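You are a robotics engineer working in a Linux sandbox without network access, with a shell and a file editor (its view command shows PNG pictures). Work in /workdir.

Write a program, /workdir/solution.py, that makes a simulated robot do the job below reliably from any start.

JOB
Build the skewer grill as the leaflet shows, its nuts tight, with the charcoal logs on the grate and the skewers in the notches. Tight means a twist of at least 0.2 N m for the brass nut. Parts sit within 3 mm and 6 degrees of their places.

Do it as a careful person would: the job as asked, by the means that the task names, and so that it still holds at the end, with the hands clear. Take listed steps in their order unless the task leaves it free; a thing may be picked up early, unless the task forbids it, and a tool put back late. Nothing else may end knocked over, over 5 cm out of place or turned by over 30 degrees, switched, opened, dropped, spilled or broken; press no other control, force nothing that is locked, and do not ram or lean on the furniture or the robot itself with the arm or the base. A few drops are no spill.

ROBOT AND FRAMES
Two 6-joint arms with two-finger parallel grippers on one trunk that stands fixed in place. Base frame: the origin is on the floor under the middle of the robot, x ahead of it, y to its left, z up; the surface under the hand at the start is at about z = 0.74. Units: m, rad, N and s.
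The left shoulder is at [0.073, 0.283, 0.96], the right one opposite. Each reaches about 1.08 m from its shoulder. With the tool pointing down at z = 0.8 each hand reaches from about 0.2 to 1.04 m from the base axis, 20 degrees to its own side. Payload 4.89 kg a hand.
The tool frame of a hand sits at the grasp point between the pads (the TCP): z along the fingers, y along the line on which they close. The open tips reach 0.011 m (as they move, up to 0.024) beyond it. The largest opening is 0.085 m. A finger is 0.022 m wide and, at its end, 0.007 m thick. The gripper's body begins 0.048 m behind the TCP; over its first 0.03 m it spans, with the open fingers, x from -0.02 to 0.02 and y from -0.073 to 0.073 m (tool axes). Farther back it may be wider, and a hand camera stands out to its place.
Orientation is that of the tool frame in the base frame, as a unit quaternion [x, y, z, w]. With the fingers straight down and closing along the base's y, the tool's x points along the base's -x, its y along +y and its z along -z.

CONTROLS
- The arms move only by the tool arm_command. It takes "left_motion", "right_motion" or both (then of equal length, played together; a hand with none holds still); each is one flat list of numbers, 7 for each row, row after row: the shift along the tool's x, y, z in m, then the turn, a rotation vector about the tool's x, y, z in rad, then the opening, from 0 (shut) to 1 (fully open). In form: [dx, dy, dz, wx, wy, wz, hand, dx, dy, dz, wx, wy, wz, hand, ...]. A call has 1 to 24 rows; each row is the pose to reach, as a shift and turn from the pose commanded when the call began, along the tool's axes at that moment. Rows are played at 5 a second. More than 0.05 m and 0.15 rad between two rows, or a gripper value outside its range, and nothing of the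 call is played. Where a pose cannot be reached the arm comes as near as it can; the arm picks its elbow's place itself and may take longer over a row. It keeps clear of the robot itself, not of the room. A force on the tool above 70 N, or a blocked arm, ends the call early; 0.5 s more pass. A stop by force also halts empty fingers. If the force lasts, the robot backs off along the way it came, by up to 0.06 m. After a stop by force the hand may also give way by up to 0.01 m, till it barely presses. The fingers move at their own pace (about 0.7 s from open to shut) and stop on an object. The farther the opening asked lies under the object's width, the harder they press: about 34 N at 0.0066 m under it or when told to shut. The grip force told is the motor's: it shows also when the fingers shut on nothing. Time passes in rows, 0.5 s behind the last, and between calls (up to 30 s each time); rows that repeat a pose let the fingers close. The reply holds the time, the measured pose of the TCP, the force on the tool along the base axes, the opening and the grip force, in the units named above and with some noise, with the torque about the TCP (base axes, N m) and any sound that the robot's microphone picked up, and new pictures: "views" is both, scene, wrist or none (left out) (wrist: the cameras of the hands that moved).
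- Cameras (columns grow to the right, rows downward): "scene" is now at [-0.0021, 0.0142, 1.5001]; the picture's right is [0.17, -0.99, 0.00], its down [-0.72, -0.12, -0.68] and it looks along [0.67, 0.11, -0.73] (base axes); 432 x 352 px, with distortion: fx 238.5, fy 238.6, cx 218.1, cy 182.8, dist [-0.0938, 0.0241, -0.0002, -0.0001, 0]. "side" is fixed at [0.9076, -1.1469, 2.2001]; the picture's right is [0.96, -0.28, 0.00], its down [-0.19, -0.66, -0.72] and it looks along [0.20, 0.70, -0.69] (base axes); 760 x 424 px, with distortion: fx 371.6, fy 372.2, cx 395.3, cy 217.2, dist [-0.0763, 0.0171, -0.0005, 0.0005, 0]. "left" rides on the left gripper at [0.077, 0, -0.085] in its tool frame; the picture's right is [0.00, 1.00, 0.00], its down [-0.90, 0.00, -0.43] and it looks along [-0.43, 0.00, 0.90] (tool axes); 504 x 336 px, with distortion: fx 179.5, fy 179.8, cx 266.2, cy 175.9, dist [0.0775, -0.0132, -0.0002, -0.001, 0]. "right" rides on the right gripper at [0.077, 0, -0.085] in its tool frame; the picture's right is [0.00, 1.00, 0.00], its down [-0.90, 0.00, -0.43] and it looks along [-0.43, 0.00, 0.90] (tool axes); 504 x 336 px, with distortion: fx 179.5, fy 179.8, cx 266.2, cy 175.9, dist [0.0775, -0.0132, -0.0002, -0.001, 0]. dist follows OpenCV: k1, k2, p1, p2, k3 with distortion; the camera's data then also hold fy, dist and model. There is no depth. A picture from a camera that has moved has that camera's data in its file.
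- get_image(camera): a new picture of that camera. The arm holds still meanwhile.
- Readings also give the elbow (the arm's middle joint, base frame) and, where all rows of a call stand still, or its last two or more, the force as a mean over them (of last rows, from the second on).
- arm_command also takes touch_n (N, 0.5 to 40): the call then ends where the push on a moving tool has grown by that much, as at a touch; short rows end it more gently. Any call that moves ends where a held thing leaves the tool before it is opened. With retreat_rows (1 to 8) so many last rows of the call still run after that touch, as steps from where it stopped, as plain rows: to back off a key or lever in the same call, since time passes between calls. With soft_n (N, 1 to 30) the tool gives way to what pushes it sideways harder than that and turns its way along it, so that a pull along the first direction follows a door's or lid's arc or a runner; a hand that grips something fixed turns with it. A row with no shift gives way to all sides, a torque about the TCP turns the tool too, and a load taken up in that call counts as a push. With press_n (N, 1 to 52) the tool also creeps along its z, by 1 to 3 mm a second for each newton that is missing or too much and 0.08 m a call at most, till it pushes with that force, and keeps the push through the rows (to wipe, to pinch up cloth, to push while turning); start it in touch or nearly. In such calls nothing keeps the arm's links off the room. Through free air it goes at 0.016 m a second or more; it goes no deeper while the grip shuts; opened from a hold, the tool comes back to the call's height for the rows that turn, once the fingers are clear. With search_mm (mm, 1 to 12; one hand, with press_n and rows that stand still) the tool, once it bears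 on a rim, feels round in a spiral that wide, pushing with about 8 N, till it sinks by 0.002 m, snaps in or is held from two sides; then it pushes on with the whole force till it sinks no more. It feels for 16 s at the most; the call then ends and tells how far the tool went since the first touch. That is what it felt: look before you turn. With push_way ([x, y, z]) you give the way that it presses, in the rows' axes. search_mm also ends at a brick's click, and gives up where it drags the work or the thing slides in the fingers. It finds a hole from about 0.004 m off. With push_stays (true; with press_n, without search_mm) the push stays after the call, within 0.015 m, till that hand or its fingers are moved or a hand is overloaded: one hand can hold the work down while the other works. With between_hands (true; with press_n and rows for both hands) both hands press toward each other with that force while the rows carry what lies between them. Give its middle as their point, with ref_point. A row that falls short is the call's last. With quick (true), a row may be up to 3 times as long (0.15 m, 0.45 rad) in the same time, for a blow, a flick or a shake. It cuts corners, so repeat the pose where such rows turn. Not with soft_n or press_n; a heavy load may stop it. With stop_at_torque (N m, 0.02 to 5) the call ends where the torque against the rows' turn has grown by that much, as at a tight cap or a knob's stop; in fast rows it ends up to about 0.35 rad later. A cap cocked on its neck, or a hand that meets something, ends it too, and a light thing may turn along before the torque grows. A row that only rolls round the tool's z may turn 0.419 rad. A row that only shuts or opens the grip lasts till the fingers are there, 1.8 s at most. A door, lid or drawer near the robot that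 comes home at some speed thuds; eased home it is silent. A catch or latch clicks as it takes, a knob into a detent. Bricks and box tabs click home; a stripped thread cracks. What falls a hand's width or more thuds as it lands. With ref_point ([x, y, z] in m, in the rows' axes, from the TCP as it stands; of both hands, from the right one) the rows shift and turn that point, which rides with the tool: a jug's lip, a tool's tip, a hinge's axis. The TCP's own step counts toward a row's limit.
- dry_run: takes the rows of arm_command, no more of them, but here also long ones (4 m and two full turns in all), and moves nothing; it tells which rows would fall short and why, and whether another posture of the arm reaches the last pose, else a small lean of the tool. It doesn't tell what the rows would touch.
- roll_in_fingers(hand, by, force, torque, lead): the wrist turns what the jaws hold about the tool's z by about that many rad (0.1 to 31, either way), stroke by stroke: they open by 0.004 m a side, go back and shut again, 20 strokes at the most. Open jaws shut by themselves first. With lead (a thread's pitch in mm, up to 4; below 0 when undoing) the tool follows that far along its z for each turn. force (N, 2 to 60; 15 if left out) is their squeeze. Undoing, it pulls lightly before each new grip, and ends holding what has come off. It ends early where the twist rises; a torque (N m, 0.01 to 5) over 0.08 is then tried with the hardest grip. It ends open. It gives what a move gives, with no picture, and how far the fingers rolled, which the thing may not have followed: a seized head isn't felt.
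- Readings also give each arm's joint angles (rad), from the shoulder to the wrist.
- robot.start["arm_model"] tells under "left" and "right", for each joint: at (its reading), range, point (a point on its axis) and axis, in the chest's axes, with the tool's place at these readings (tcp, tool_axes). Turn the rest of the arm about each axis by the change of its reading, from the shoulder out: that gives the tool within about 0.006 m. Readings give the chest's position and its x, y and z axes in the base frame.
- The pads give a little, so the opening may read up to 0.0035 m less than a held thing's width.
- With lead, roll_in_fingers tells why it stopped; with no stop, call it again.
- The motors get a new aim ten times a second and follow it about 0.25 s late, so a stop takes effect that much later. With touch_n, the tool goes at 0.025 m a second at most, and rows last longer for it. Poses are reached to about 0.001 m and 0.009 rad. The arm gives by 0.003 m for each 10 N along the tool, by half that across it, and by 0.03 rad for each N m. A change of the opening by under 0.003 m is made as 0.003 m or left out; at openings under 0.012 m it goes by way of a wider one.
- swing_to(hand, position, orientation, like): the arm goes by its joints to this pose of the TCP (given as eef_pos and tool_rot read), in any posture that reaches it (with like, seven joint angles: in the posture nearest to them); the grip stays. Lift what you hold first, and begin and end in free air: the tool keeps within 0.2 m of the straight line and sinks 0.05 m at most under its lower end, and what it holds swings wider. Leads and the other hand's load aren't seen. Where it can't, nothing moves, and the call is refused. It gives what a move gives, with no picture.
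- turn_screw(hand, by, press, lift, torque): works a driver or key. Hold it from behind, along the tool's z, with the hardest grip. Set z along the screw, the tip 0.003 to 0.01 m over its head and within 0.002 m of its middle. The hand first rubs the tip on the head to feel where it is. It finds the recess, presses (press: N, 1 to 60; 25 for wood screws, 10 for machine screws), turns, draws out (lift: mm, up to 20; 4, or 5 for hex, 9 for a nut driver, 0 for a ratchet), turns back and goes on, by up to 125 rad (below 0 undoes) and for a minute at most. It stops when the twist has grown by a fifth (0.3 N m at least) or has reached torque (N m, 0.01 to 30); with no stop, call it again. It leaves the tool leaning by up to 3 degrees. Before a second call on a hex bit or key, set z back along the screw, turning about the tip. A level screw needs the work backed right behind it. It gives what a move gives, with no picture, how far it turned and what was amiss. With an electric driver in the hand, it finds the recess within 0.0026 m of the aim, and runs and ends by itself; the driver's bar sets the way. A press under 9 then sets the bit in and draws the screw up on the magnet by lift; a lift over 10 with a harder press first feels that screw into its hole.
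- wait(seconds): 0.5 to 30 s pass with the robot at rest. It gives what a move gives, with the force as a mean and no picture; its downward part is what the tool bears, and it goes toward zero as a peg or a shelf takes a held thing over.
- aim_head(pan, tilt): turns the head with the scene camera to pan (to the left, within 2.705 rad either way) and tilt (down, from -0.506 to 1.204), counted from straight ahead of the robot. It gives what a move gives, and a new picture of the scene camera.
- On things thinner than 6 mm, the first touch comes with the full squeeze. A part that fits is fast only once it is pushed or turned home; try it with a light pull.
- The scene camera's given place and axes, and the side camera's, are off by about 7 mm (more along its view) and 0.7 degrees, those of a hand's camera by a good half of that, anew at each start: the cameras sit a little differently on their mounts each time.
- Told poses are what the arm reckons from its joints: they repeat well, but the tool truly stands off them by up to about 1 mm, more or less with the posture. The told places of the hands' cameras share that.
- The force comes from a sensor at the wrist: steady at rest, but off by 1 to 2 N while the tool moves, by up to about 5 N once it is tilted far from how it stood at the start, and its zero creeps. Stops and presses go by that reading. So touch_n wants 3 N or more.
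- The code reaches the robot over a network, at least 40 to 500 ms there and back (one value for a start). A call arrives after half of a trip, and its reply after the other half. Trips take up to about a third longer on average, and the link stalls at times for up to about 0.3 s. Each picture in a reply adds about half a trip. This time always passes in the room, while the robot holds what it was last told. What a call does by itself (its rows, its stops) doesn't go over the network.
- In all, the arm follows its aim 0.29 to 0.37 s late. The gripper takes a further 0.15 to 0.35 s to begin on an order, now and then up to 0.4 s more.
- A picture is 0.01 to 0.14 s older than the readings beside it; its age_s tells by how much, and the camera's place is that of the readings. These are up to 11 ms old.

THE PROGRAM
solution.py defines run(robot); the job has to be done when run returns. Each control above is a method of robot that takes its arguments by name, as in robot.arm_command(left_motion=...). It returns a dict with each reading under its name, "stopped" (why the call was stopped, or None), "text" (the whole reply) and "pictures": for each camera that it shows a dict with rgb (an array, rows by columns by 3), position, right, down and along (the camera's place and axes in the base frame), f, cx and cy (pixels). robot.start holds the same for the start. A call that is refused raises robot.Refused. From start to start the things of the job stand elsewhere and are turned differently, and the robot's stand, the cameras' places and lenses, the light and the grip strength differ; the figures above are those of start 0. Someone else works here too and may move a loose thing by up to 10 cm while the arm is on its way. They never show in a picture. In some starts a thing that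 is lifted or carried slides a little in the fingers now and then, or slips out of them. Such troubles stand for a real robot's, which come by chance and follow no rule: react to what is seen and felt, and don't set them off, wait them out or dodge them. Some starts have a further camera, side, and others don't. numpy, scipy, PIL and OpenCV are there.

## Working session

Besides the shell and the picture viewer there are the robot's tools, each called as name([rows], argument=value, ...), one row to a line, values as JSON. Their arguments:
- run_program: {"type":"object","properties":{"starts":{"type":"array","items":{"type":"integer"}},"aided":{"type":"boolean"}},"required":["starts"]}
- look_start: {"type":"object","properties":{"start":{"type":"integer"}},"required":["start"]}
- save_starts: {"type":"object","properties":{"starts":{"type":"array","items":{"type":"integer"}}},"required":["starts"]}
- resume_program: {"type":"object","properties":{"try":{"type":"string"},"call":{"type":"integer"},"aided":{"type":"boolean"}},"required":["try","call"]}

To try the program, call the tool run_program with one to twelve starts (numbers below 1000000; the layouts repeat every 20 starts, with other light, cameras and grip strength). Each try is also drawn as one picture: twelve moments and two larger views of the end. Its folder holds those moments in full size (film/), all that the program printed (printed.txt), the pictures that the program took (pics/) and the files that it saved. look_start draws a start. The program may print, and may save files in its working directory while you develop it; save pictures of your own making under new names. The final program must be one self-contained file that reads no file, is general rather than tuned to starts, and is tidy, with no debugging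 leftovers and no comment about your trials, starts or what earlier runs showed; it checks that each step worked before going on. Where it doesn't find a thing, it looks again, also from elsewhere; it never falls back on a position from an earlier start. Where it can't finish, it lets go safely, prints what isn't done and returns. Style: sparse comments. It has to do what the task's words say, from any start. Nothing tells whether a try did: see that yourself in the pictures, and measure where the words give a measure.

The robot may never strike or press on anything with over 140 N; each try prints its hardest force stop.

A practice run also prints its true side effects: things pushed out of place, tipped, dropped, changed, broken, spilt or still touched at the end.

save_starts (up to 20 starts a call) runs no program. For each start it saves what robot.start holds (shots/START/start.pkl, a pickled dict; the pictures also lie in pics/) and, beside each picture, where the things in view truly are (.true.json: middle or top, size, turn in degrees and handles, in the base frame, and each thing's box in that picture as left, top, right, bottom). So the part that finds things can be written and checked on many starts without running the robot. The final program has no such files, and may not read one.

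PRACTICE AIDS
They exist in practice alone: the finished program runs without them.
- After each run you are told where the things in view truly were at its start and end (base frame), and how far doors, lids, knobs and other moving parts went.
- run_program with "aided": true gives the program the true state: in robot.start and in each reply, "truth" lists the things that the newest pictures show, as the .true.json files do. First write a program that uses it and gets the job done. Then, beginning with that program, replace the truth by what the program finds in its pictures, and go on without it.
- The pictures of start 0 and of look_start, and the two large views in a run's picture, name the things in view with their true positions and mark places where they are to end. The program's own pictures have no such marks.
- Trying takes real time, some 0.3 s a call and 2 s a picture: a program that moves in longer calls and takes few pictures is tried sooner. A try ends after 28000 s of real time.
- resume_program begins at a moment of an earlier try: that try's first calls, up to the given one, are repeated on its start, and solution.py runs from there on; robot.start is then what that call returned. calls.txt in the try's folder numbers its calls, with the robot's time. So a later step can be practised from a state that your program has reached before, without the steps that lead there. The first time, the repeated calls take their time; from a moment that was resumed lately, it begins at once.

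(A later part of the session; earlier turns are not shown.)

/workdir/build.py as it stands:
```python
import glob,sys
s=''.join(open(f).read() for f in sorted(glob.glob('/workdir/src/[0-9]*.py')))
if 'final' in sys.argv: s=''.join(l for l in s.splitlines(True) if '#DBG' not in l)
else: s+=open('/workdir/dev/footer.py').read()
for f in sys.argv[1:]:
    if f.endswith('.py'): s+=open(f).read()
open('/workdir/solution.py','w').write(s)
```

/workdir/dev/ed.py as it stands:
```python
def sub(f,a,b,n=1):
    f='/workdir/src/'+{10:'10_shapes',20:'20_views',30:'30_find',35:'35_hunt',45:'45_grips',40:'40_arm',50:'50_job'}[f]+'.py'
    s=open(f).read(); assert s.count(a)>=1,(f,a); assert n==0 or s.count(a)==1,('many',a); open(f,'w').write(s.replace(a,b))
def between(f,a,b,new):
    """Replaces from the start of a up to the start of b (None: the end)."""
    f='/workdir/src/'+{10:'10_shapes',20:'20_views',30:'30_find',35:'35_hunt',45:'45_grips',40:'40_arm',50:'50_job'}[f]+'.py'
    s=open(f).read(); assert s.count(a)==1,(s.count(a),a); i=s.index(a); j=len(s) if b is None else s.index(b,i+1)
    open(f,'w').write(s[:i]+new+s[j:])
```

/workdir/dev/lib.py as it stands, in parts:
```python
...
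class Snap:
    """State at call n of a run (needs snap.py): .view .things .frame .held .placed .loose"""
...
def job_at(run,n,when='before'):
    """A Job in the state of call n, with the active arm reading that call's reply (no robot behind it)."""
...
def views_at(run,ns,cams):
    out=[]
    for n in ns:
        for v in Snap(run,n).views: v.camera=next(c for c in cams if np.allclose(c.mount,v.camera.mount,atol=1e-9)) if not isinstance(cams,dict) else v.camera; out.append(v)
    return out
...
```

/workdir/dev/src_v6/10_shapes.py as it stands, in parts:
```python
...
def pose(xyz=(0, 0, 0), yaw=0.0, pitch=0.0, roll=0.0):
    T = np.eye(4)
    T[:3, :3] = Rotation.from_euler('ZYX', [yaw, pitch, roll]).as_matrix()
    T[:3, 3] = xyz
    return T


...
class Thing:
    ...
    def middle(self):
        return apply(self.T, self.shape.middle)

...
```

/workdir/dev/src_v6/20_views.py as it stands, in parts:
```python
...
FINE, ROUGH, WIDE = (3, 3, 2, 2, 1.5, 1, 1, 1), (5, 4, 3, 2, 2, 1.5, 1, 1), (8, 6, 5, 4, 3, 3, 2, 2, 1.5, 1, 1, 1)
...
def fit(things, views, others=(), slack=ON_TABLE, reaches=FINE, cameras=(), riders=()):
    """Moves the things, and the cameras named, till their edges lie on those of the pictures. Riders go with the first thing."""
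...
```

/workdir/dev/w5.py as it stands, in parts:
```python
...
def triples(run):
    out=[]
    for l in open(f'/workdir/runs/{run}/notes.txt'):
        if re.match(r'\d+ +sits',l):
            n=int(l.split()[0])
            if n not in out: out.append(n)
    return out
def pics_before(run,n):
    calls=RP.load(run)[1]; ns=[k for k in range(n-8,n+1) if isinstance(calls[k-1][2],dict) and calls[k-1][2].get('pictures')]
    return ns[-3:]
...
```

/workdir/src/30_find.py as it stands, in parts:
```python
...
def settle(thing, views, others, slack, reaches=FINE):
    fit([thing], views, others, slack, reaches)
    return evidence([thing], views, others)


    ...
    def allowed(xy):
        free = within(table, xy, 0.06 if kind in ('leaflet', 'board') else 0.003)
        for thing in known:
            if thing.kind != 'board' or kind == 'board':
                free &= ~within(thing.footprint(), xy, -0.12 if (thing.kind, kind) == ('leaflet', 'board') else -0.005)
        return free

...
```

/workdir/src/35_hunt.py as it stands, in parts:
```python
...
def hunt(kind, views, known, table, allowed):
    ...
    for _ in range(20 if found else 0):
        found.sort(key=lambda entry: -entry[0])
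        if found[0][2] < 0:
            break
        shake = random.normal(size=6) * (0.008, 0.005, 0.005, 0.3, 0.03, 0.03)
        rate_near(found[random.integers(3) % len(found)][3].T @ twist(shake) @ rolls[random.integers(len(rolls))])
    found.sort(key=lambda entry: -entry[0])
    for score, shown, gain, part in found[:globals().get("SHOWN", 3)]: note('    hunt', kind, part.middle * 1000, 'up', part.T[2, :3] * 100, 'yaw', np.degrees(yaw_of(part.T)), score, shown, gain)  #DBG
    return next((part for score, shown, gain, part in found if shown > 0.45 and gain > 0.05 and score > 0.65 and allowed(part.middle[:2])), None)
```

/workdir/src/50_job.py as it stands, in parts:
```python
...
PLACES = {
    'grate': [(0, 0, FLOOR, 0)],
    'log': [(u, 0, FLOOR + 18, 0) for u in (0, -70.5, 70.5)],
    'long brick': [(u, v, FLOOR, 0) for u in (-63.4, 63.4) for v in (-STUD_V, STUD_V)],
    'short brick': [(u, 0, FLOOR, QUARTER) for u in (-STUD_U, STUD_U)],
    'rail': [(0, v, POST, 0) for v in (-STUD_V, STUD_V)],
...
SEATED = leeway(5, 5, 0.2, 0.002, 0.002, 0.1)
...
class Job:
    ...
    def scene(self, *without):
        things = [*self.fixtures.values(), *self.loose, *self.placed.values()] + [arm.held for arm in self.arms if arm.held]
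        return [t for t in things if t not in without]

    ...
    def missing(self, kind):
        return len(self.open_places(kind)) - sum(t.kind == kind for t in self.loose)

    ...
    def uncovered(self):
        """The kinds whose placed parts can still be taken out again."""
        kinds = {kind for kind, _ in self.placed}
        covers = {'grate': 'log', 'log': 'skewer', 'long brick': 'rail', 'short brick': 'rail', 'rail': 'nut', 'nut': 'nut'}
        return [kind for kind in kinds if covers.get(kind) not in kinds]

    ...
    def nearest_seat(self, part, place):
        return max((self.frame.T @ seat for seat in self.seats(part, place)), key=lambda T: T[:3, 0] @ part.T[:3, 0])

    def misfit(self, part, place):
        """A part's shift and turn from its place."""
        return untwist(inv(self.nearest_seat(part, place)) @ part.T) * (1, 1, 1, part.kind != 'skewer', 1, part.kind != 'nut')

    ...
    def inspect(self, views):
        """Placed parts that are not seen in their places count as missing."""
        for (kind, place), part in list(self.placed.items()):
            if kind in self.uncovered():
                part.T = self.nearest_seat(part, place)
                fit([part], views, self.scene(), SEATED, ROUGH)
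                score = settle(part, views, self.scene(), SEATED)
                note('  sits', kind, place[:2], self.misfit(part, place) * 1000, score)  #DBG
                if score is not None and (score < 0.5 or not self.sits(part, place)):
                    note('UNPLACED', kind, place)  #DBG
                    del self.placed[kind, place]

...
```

View /workdir/view/a.png

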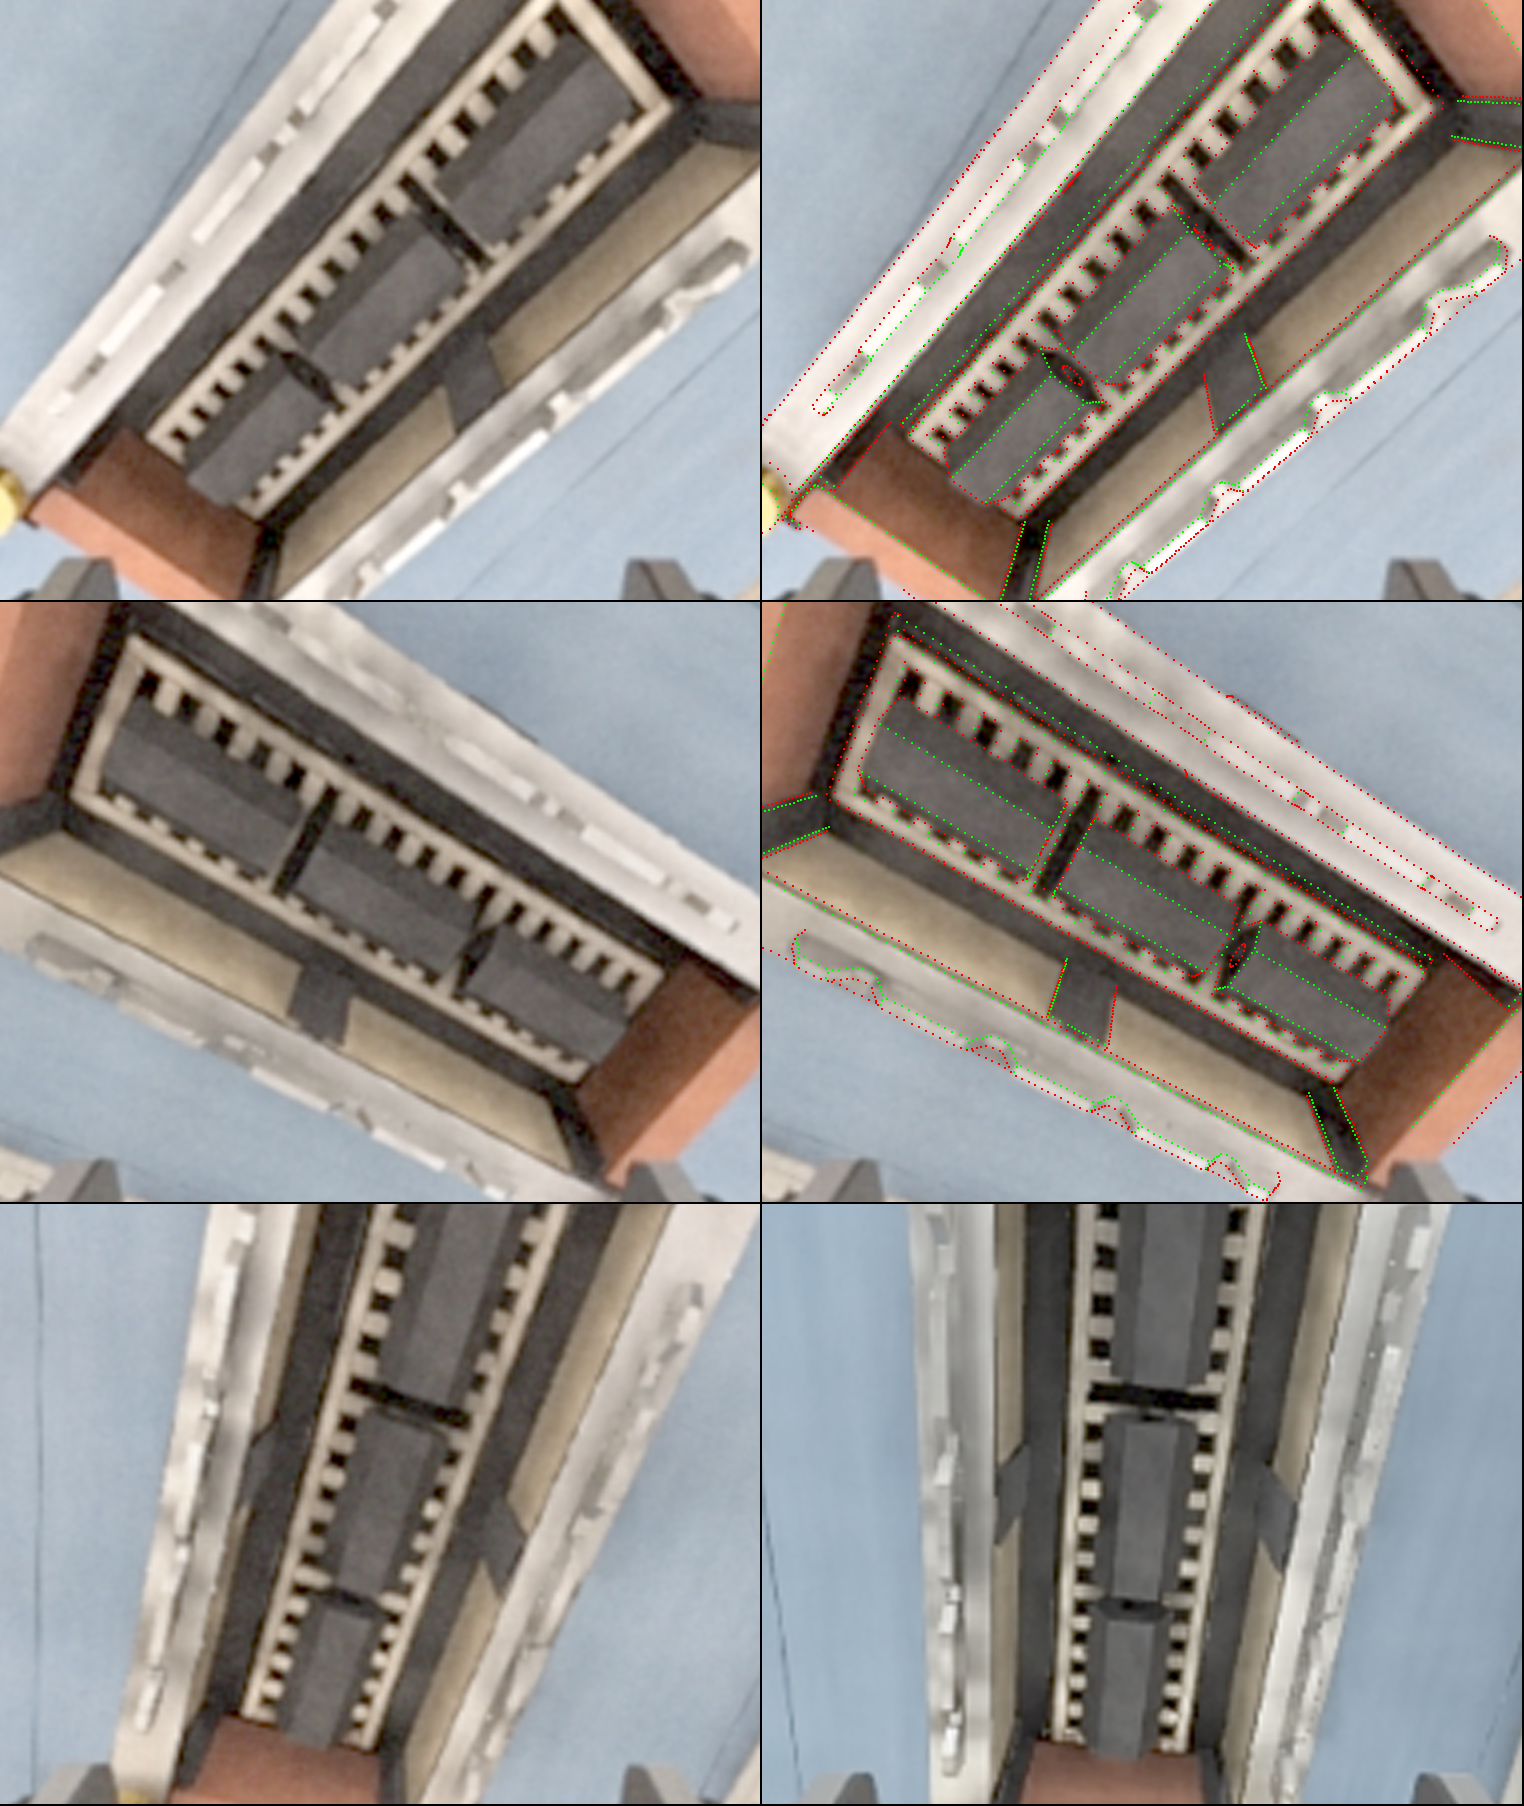

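```bash
cd /workdir/dev && export OMP_NUM_THREADS=1 OPENBLAS_NUM_THREADS=1 && cat > z10.py <<'E'
from w5 import *
for run in sys.argv[1:]:
    for n in triples(run):
        ns=pics_before(run,n)
        j=job_at(run,n,'after'); V=views_at(run,ns,[a.camera for a in j.arms])
        if any(k=='skewer' for k,_ in j.placed): continue
        for place in PLACES['log']:
            if not any(k=='log' for k,_ in j.placed): continue
            part=j.placed.get(('log',place))
            if part is None: continue
            keep=part.T; out=[]
            for start,reaches in ((0,FINE[4:]),(0,FINE[2:]),(0,ROUGH),(0.0035,FINE[4:]),(-0.0035,FINE[4:])):
                part.T=j.nearest_seat(part,place)@pose((start,0,0))
                if reaches is ROUGH: fit([part],V,j.scene(),SEATED,ROUGH); reaches=FINE
                s=settle(part,V,j.scene(),SEATED,reaches); out.append((j.misfit(part,place)[0]*1000,s or 0))
            part.T=keep
            print(run[4:],n,place[0],'!' if max(abs(o[0]) for o in out[:3])>1.7 else ' ',' | '.join('%5.1f %.3f'%o for o in out),flush=True)
    Snap._c.clear()
E
python3 z10.py 026_start219 026_start218 026_start229 026_start230 026_start216 > /tmp/a.txt 2>&1 & python3 z10.py 026_start235 025_start208 025_start214 026_start221 026_start217 > /tmp/b.txt 2>&1; wait; cat /tmp/a.txt /tmp/b.txt | grep -c .; cat /tmp/a.txt /tmp/b.txt | grep '!'; echo; cat /tmp/a.txt /tmp/b.txt | grep -v '!' | awk 'NR%6==0'
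```

```text
174
start219 102 70.5 !  -0.7 0.875 |  -0.7 0.873 |   3.9 0.832 |   3.9 0.830 |  -0.8 0.877
start219 175 70.5 !  -0.5 0.861 |  -0.5 0.860 |   3.6 0.838 |   3.6 0.838 |  -0.6 0.867
start219 242 70.5 !  -0.6 0.867 |  -0.6 0.867 |   3.3 0.821 |   3.3 0.826 |  -0.8 0.871
start219 309 70.5 !  -0.6 0.871 |  -0.6 0.871 |   3.5 0.821 |   3.5 0.823 |  -0.6 0.869
start235 178 -70.5 !  -1.1 0.888 |   2.1 0.857 |   2.1 0.853 |   2.1 0.857 |  -1.1 0.884
start235 232 -70.5 !  -0.3 0.861 |   2.0 0.883 |   2.0 0.883 |   1.9 0.883 |  -0.6 0.866
start208 151 -70.5 !   0.2 0.918 |   0.2 0.918 |  -3.6 0.872 |   0.7 0.917 |  -3.7 0.874
start208 213 -70.5 !  -0.2 0.924 |  -0.2 0.922 |   3.6 0.875 |   3.6 0.875 |  -1.1 0.899

start219 156 0     1.4 0.896 |   1.4 0.894 |   1.4 0.894 |   1.3 0.896 |  -3.1 0.792
start219 209 70.5    -0.5 0.875 |  -0.5 0.878 |  -0.5 0.878 |   3.7 0.807 |  -0.5 0.884
start219 329 -70.5     0.8 0.868 |   0.8 0.868 |  -1.4 0.840 |   5.6 0.792 |  -1.4 0.845
start218 145 -70.5     0.6 0.916 |   0.6 0.916 |   0.7 0.916 |   0.9 0.912 |  -2.5 0.840
start218 204 -70.5     0.8 0.905 |   0.8 0.905 |   0.8 0.905 |   0.8 0.905 |  -2.5 0.849
start218 292 0    -0.4 0.885 |  -0.4 0.884 |  -0.4 0.887 |   1.0 0.871 |  -0.5 0.887
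start229 119 70.5     0.4 0.918 |   0.5 0.918 |   0.5 0.918 |   0.6 0.916 |  -3.5 0.874
start229 211 70.5     0.7 0.934 |   0.7 0.934 |   0.8 0.933 |   0.8 0.929 |  -3.4 0.863
start229 317 70.5     0.2 0.925 |   0.2 0.925 |   0.2 0.923 |   0.6 0.927 |  -3.5 0.863
start230 158 70.5    -0.3 0.875 |  -0.3 0.875 |  -0.3 0.873 |   3.5 0.807 |  -1.0 0.882
start230 221 70.5    -1.1 0.884 |  -1.2 0.882 |  -1.2 0.877 |   3.2 0.804 |  -1.2 0.881
start216 87 70.5    -0.1 0.894 |  -0.1 0.894 |  -0.1 0.894 |   1.2 0.899 |  -3.9 0.857
start216 189 70.5     0.1 0.917 |   0.3 0.906 |   1.1 0.916 |   1.3 0.912 |  -3.3 0.849
start216 281 70.5     0.2 0.898 |   0.3 0.902 |   0.9 0.924 |   1.1 0.922 |  -3.5 0.836
start235 84 70.5    -0.7 0.927 |  -0.7 0.927 |  -0.6 0.925 |   1.3 0.892 |  -4.3 0.856
start235 217 0    -0.3 0.879 |  -0.3 0.880 |  -0.3 0.882 |   0.7 0.898 |  -0.3 0.882
start235 314 70.5    -0.7 0.938 |  -0.7 0.936 |  -0.7 0.936 |   1.3 0.890 |  -2.3 0.819
start208 179 0    -0.4 0.931 |  -0.4 0.931 |  -0.4 0.925 |   2.3 0.836 |  -0.4 0.929
start208 281 -70.5    -0.2 0.922 |  -0.2 0.922 |  -0.2 0.918 |   3.7 0.858 |  -1.1 0.891
start214 207 -70.5     0.3 0.948 |   0.3 0.948 |   0.3 0.948 |   4.8 0.842 |  -3.4 0.849
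start214 268 -70.5     0.3 0.946 |   0.3 0.948 |   0.4 0.950 |   0.5 0.941 |  -3.1 0.862
start214 332 -70.5     0.5 0.954 |   0.5 0.954 |   0.5 0.954 |   5.0 0.865 |  -3.0 0.862
start221 142 -70.5     0.1 0.926 |   0.1 0.926 |   0.2 0.926 |   5.3 0.862 |  -3.0 0.868
start221 234 -70.5     0.3 0.939 |   0.3 0.943 |   0.3 0.939 |   2.9 0.827 |  -1.5 0.901
start221 355 -70.5     0.2 0.939 |   0.2 0.937 |   0.2 0.939 |   5.8 0.868 |  -3.6 0.851
start217 158 -70.5    -0.6 0.879 |  -0.6 0.877 |  -0.6 0.879 |   2.1 0.834 |  -0.7 0.881
start217 216 -70.5    -0.5 0.918 |  -0.5 0.916 |  -0.4 0.916 |   1.0 0.871 |  -2.8 0.861
```

```bash
cd /workdir/dev && export OMP_NUM_THREADS=1 OPENBLAS_NUM_THREADS=1 && cat > e3.py <<'E'
from ed import *
sub(50,'''        """Placed parts that are not seen in their places count as missing."""
        for (kind, place), part in list(self.placed.items()):
            if kind in self.uncovered():
                part.T = self.nearest_seat(part, place)
                fit([part], views, self.scene(), SEATED, ROUGH)
                score = settle(part, views, self.scene(), SEATED)
''','''        """Placed parts that are not seen in their places count as missing. A fit from afar has to be clearly the better one."""
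        for (kind, place), part in list(self.placed.items()):
            if kind in self.uncovered():
                part.T = seat = self.nearest_seat(part, place)
                near = settle(part, views, self.scene(), SEATED, FINE[4:]), part.T
                part.T = seat
                fit([part], views, self.scene(), SEATED, ROUGH)
                score = settle(part, views, self.scene(), SEATED)
                if near[0] is not None and near[0] > (score or 0) - 0.035:
                    score, part.T = near
''')
sub(35,'''    return next((part for score, shown, gain, part in found if shown > 0.45 and gain > 0.05 and score > 0.65 and allowed(part.middle[:2])), None)''',
'''    return next((part for score, shown, gain, part in found
                 if shown > 0.45 and gain > 0.05 * (shown < 0.8) and score > 0.65 and allowed(part.middle[:2])), None)''')
E
python3 e3.py; cd ..; show(){ awk -v a=$2 -v b=$3 '$1>=a && $1<=b' runs/$1/notes.txt | grep -v "stays\|hunt" | cut -c1-190; echo; }; show 026_start216 189 262; show 026_start221 38 52;  show 026_start221 64 76
```

```text
189   frame [-0.4 0.5 -0.4 0.0 -0.0 0.4] 0.849
189   sits log (70.5, 0) [1.2 0.5 -0.0 0.1 -0.0 5.7] 0.912
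189   sits log (0, 0) [0.7 0.3 0.2 0.2 -0.4 3.9] 0.932
189   sits log (-70.5, 0) [0.1 0.2 0.2 0.1 0.4 -1.4] 0.91
189   sits long brick (-63.4, 58.0) [0.7 -0.4 -0.1 -0.3 -0.8 -3.8] 0.976
189   sits long brick (63.4, -58.0) [0.0 -0.1 -0.2 0.3 0.7 -4.0] 0.986
189   sits long brick (63.4, 58.0) [0.2 0.0 -0.1 -0.5 0.4 3.0] 0.99
189   sits long brick (-63.4, -58.0) [-0.1 0.5 -0.1 0.3 -0.5 -3.5] 0.991
189   sits short brick (135.2, 0) [-0.2 0.4 -0.1 0.8 -0.5 13.9] 0.979
189   sits short brick (-135.2, 0) [-0.2 0.1 -0.4 0.7 0.1 8.0] 1
189 choose rail [638.3 90.7] (0, 58.0) 0.135 left lean 0 gcost 0 open 34 roll 0
190   part [0.2 -0.3 -0.0 -0.0 -0.0 -2.6] 0.946
191   part [2.5 -1.2 -0.0 0.0 -0.0 0.4] 0.668
193   part [0.7 -0.4 -0.0 0.0 -0.0 -0.2] 0.868
194   shut 4.2 [0.2 0.8 0.1] [-0.6 0.1 -0.5 1.4 -1.4 -2.6]
194   gripped [0.0 -0.3 0.0 0.0 -0.0 -0.9]
195   held [-0.0 -0.0 -0.0 0.0 0.1 1.3] 0.96 F [-0.6 0.8 -3.4] open 4.2
196   held [-0.0 -0.0 0.0 -0.0 0.1 -0.5] 0.984 F [-0.1 0.6 -3.3] open 4.2
196   frame [0.0 -0.1 0.4 0.0 -0.0 -0.7] 0.787
197   held [-0.0 -0.0 -0.0 -0.0 0.1 0.3] 0.984 F [-0.3 0.5 -3.0] open 4.2
197   frame [-0.0 0.2 -0.1 0.0 0.0 0.1] 0.856
201   off [0.4 0.2 20.0 -1.5 -2.6 -5.0] (0, 0, 0)
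202   in row 6 (left hand): TOUCH [0.7 -0.4 8.2 -4.3 -30.9 3.4] [-0.6 -0.2 1.4]
203   held [0.0 -0.1 0.0 -0.0 -0.2 -0.1] 0.96 F [-0.2 0.4 -3.0] open 4.2
203   frame [-0.0 -0.1 -0.1 -0.0 -0.0 1.2] 0.807
205   off [0.2 0.0 20.5 1.3 -5.7 2.2] (0, 0, 0)
206   in row 6 (left hand): TOUCH [0.4 -0.8 7.7 -2.9 -15.6 2.2] [-0.2 0.5 -0.9]
207   held [-0.0 0.0 -0.0 -0.0 0.1 1.3] 0.976 F [-0.4 0.5 -2.8] open 4.2
207   frame [-0.1 0.2 0.0 0.0 0.0 -1.6] 0.837
211   off [1.3 0.6 20.4 1.3 0.1 -4.7] (1.2, 0, 0)
212   in row 6 (left hand): TOUCH [0.8 0.2 7.8 -0.1 -1.3 -3.3] [-0.2 0.4 -1.3]
213   held [-0.0 0.1 -0.0 0.0 0.2 0.0] 0.976 F [0.1 0.7 -3.5] open 4.2
213   frame [-0.2 0.1 0.1 -0.0 0.0 3.0] 0.87
216   off [-0.9 -0.2 19.4 -3.0 -6.7 0.8] (-1.2, 0, 0)
217   in row 6 (left hand): TOUCH [-1.4 -0.2 7.8 -0.1 -3.9 -0.6] [0.3 0.3 -1.4]
218   held [-0.0 -0.0 -0.0 -0.0 0.2 0.1] 0.96 F [0.1 0.8 -3.5] open 4.2
218   frame [0.3 -0.3 0.2 -0.0 -0.0 -2.2] 0.818
219   off [-0.1 1.2 20.5 -3.0 -0.9 -1.1] (0, 1.2, 0)
220   in row 6 (left hand): TOUCH [-0.4 1.2 7.7 -0.1 -0.9 -1.1] [0.3 0.5 -0.1]
221   held [-0.0 0.0 -0.0 -0.0 0.2 0.2] 0.937 F [-0.5 0.8 -3.2] open 4.2
221   frame [-0.0 0.2 -0.1 0.0 0.0 -0.4] 0.843
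224   off [-0.2 -1.2 19.8 2.7 -3.5 -0.5] (0, -1.2, 0)
225   in row 6 (left hand): TOUCH [-0.5 -1.3 7.8 -1.6 3.6 -9.0] [0.2 0.0 -1.6]
226   held [-0.0 0.0 -0.0 0.0 0.2 -0.4] 0.944 F [-0.4 1.2 -3.2] open 4.2
226   frame [0.0 -0.3 -0.1 0.0 0.0 2.3] 0.847
230   off [-0.1 -0.1 19.7 -1.5 3.8 10.9] (0, 0, 0.008)
231   in row 6 (left hand): TOUCH [0.6 -0.3 8.3 5.5 -6.1 5.3] [-0.3 0.3 -1.4]
232   held [-0.0 -0.0 -0.0 -0.0 0.2 -0.1] 0.968 F [-0.1 1.0 -3.4] open 4.2
232   frame [-0.0 0.4 -0.1 -0.0 -0.0 -1.7] 0.821
233   off [0.2 0.1 19.9 -4.4 -7.3 -7.4] (0, 0, -0.008)
234   in row 6 (left hand): TOUCH [-0.4 0.3 8.4 -1.6 -4.5 -7.4] [0.4 0.6 -1.9]
234 TROUBLE the rail does not go into its place [750.6 89.4 869.1]
236   laid [0.8 -1.3 2.9 -6.3 1.0 1.3]
244   frame [0.3 -0.0 -0.2 0.0 -0.0 1.7] 0.867
247   frame [-0.1 -0.4 -0.0 -0.0 -0.0 -1.0] 0.849
247   sits log (70.5, 0) [0.4 0.6 0.1 0.1 -0.1 8.0] 0.904
247   sits log (0, 0) [0.4 0.2 0.2 0.1 -0.1 5.6] 0.915
247   sits log (-70.5, 0) [0.1 0.2 0.2 0.2 0.4 -2.0] 0.926
247   sits long brick (-63.4, 58.0) [0.8 -0.4 -0.2 -0.4 -0.4 -4.6] 0.964
247   sits long brick (63.4, -58.0) [-0.1 -0.1 -0.3 0.3 0.5 -3.6] 1
247   sits long brick (63.4, 58.0) [0.2 0.0 -0.1 -0.4 0.2 2.1] 0.988
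247   sits long brick (-63.4, -58.0) [-0.1 0.4 -0.2 0.4 -0.3 -4.2] 0.979
247   sits short brick (135.2, 0) [-0.2 0.4 -0.1 0.9 -0.5 9.5] 0.986
247   sits short brick (-135.2, 0) [-0.0 0.3 -0.3 0.8 -0.0 7.7] 0.952
247 choose rail [581.7 99.0] (0, 58.0) 0.131 left lean 0 gcost 0 open 34 roll 0
249   part [0.2 -0.7 -0.0 -0.0 -0.0 -4.5] 0.936
250   part [-0.1 -0.0 -0.0 0.0 -0.0 0.0] 0.971
252   part [-0.8 -0.2 -0.0 -0.0 -0.0 -0.6] 0.956
253   shut 4.2 [0.4 0.2 0.1] [0.8 0.2 -1.1 -2.8 0.1 -0.0]
253   gripped [0.5 -0.1 0.0 0.0 -0.0 -1.2]
254   held [0.0 -0.1 -0.0 -0.0 0.0 0.3] 0.928 F [-0.3 0.6 -3.6] open 4.2
255   held [0.0 -0.1 0.0 -0.0 -0.1 -0.6] 0.936 F [-1.0 0.9 -3.2] open 4.2
255   frame [-0.2 0.4 0.1 -0.0 0.0 -0.7] 0.764
256   held [0.0 -0.0 0.0 -0.0 -0.1 0.4] 0.952 F [-0.2 0.3 -3.2] open 4.2
256   frame [0.0 -0.5 0.3 -0.0 -0.0 -0.7] 0.823
260   off [-0.2 -0.2 20.0 4.2 4.2 -3.4] (0, 0, 0)
261   in row 6 (left hand): TOUCH [-0.2 -0.6 0.4 1.4 -1.5 -3.4] [0.0 0.6 -2.9]

38 shift nut [704.8 -2.1 747.1] up [0.0 -0.0 100.0] to [630.0 -400.0 740.0] [0.0 0.0 100.0] 3.8 1.22 right w 25 45 tool [0.0 0.0 -100.0]
40   part [0.3 0.6 0.0 0.0 0.0 0.0] 0.913
41   part [0.0 0.0 0.0 0.0 0.0 0.0] None
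43   part [0.0 0.0 0.0 0.0 0.0 0.0] None
44   shut 24.7 [0.4 0.5 0.0] [0.3 0.4 -0.3 -2.1 1.9 0.5]
44   gripped [0.0 0.0 0.0 0.0 0.0 0.0]
45   held [-0.0 0.0 0.0 0.0 0.0 0.0] 0 F [0.0 -0.2 -0.7] open 24.7
45 TROUBLE the nut does not sit in the fingers as it should [704.1 -2.0 797.4]
47   laid [0.8 0.0 -0.9 -0.9 0.0 2.8]

65   frame [0.3 -0.3 -0.3 -0.0 0.0 20.8] 0.89
65 choose grate [742.3 -74.5] (0, 0) 3.44 left lean 0 gcost 2.8 open 78 roll 0
66   part [-0.4 0.3 -0.0 -0.0 -0.0 -0.6] 0.779
67   part [0.3 0.1 0.0 -0.0 0.0 0.9] 0.817
69   part [-0.0 -0.1 0.0 0.0 0.0 -0.5] 0.843
70   shut 58.1 [-0.3 0.4 1.1] [0.3 0.1 -0.7 2.0 2.0 2.8]
70   gripped [-0.0 -0.0 0.1 -0.0 0.8 2.1]
71   held [0.0 0.0 0.1 -0.0 0.7 -0.8] 0.759 F [0.7 -1.0 -4.6] open 58.1
72   held [0.9 0.1 -5.1 0.0 -109.9 -1.2] 0.786 F [-0.2 -0.3 -4.1] open 58.1
72 TROUBLE the grate does not sit in the fingers as it should [778.8 175.2 887.0]
75   laid [-0.2 1.3 -0.1 -1.2 5.3 2.9]
```

```bash
cd /workdir && export OMP_NUM_THREADS=1 OPENBLAS_NUM_THREADS=1 && python3 build.py && wc -l solution.py src/* && ls runs | tail -15
```

```text
  1923 solution.py
   284 src/10_shapes.py
   214 src/20_views.py
   172 src/30_find.py
   171 src/35_hunt.py
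   166 src/40_arm.py
   141 src/45_grips.py
   730 src/50_job.py
  3801 total
025_start211
025_start212
025_start213
025_start214
025_start215
026_start216
026_start217
026_start218
026_start219
026_start220
026_start221
026_start227
026_start229
026_start230
026_start235
```

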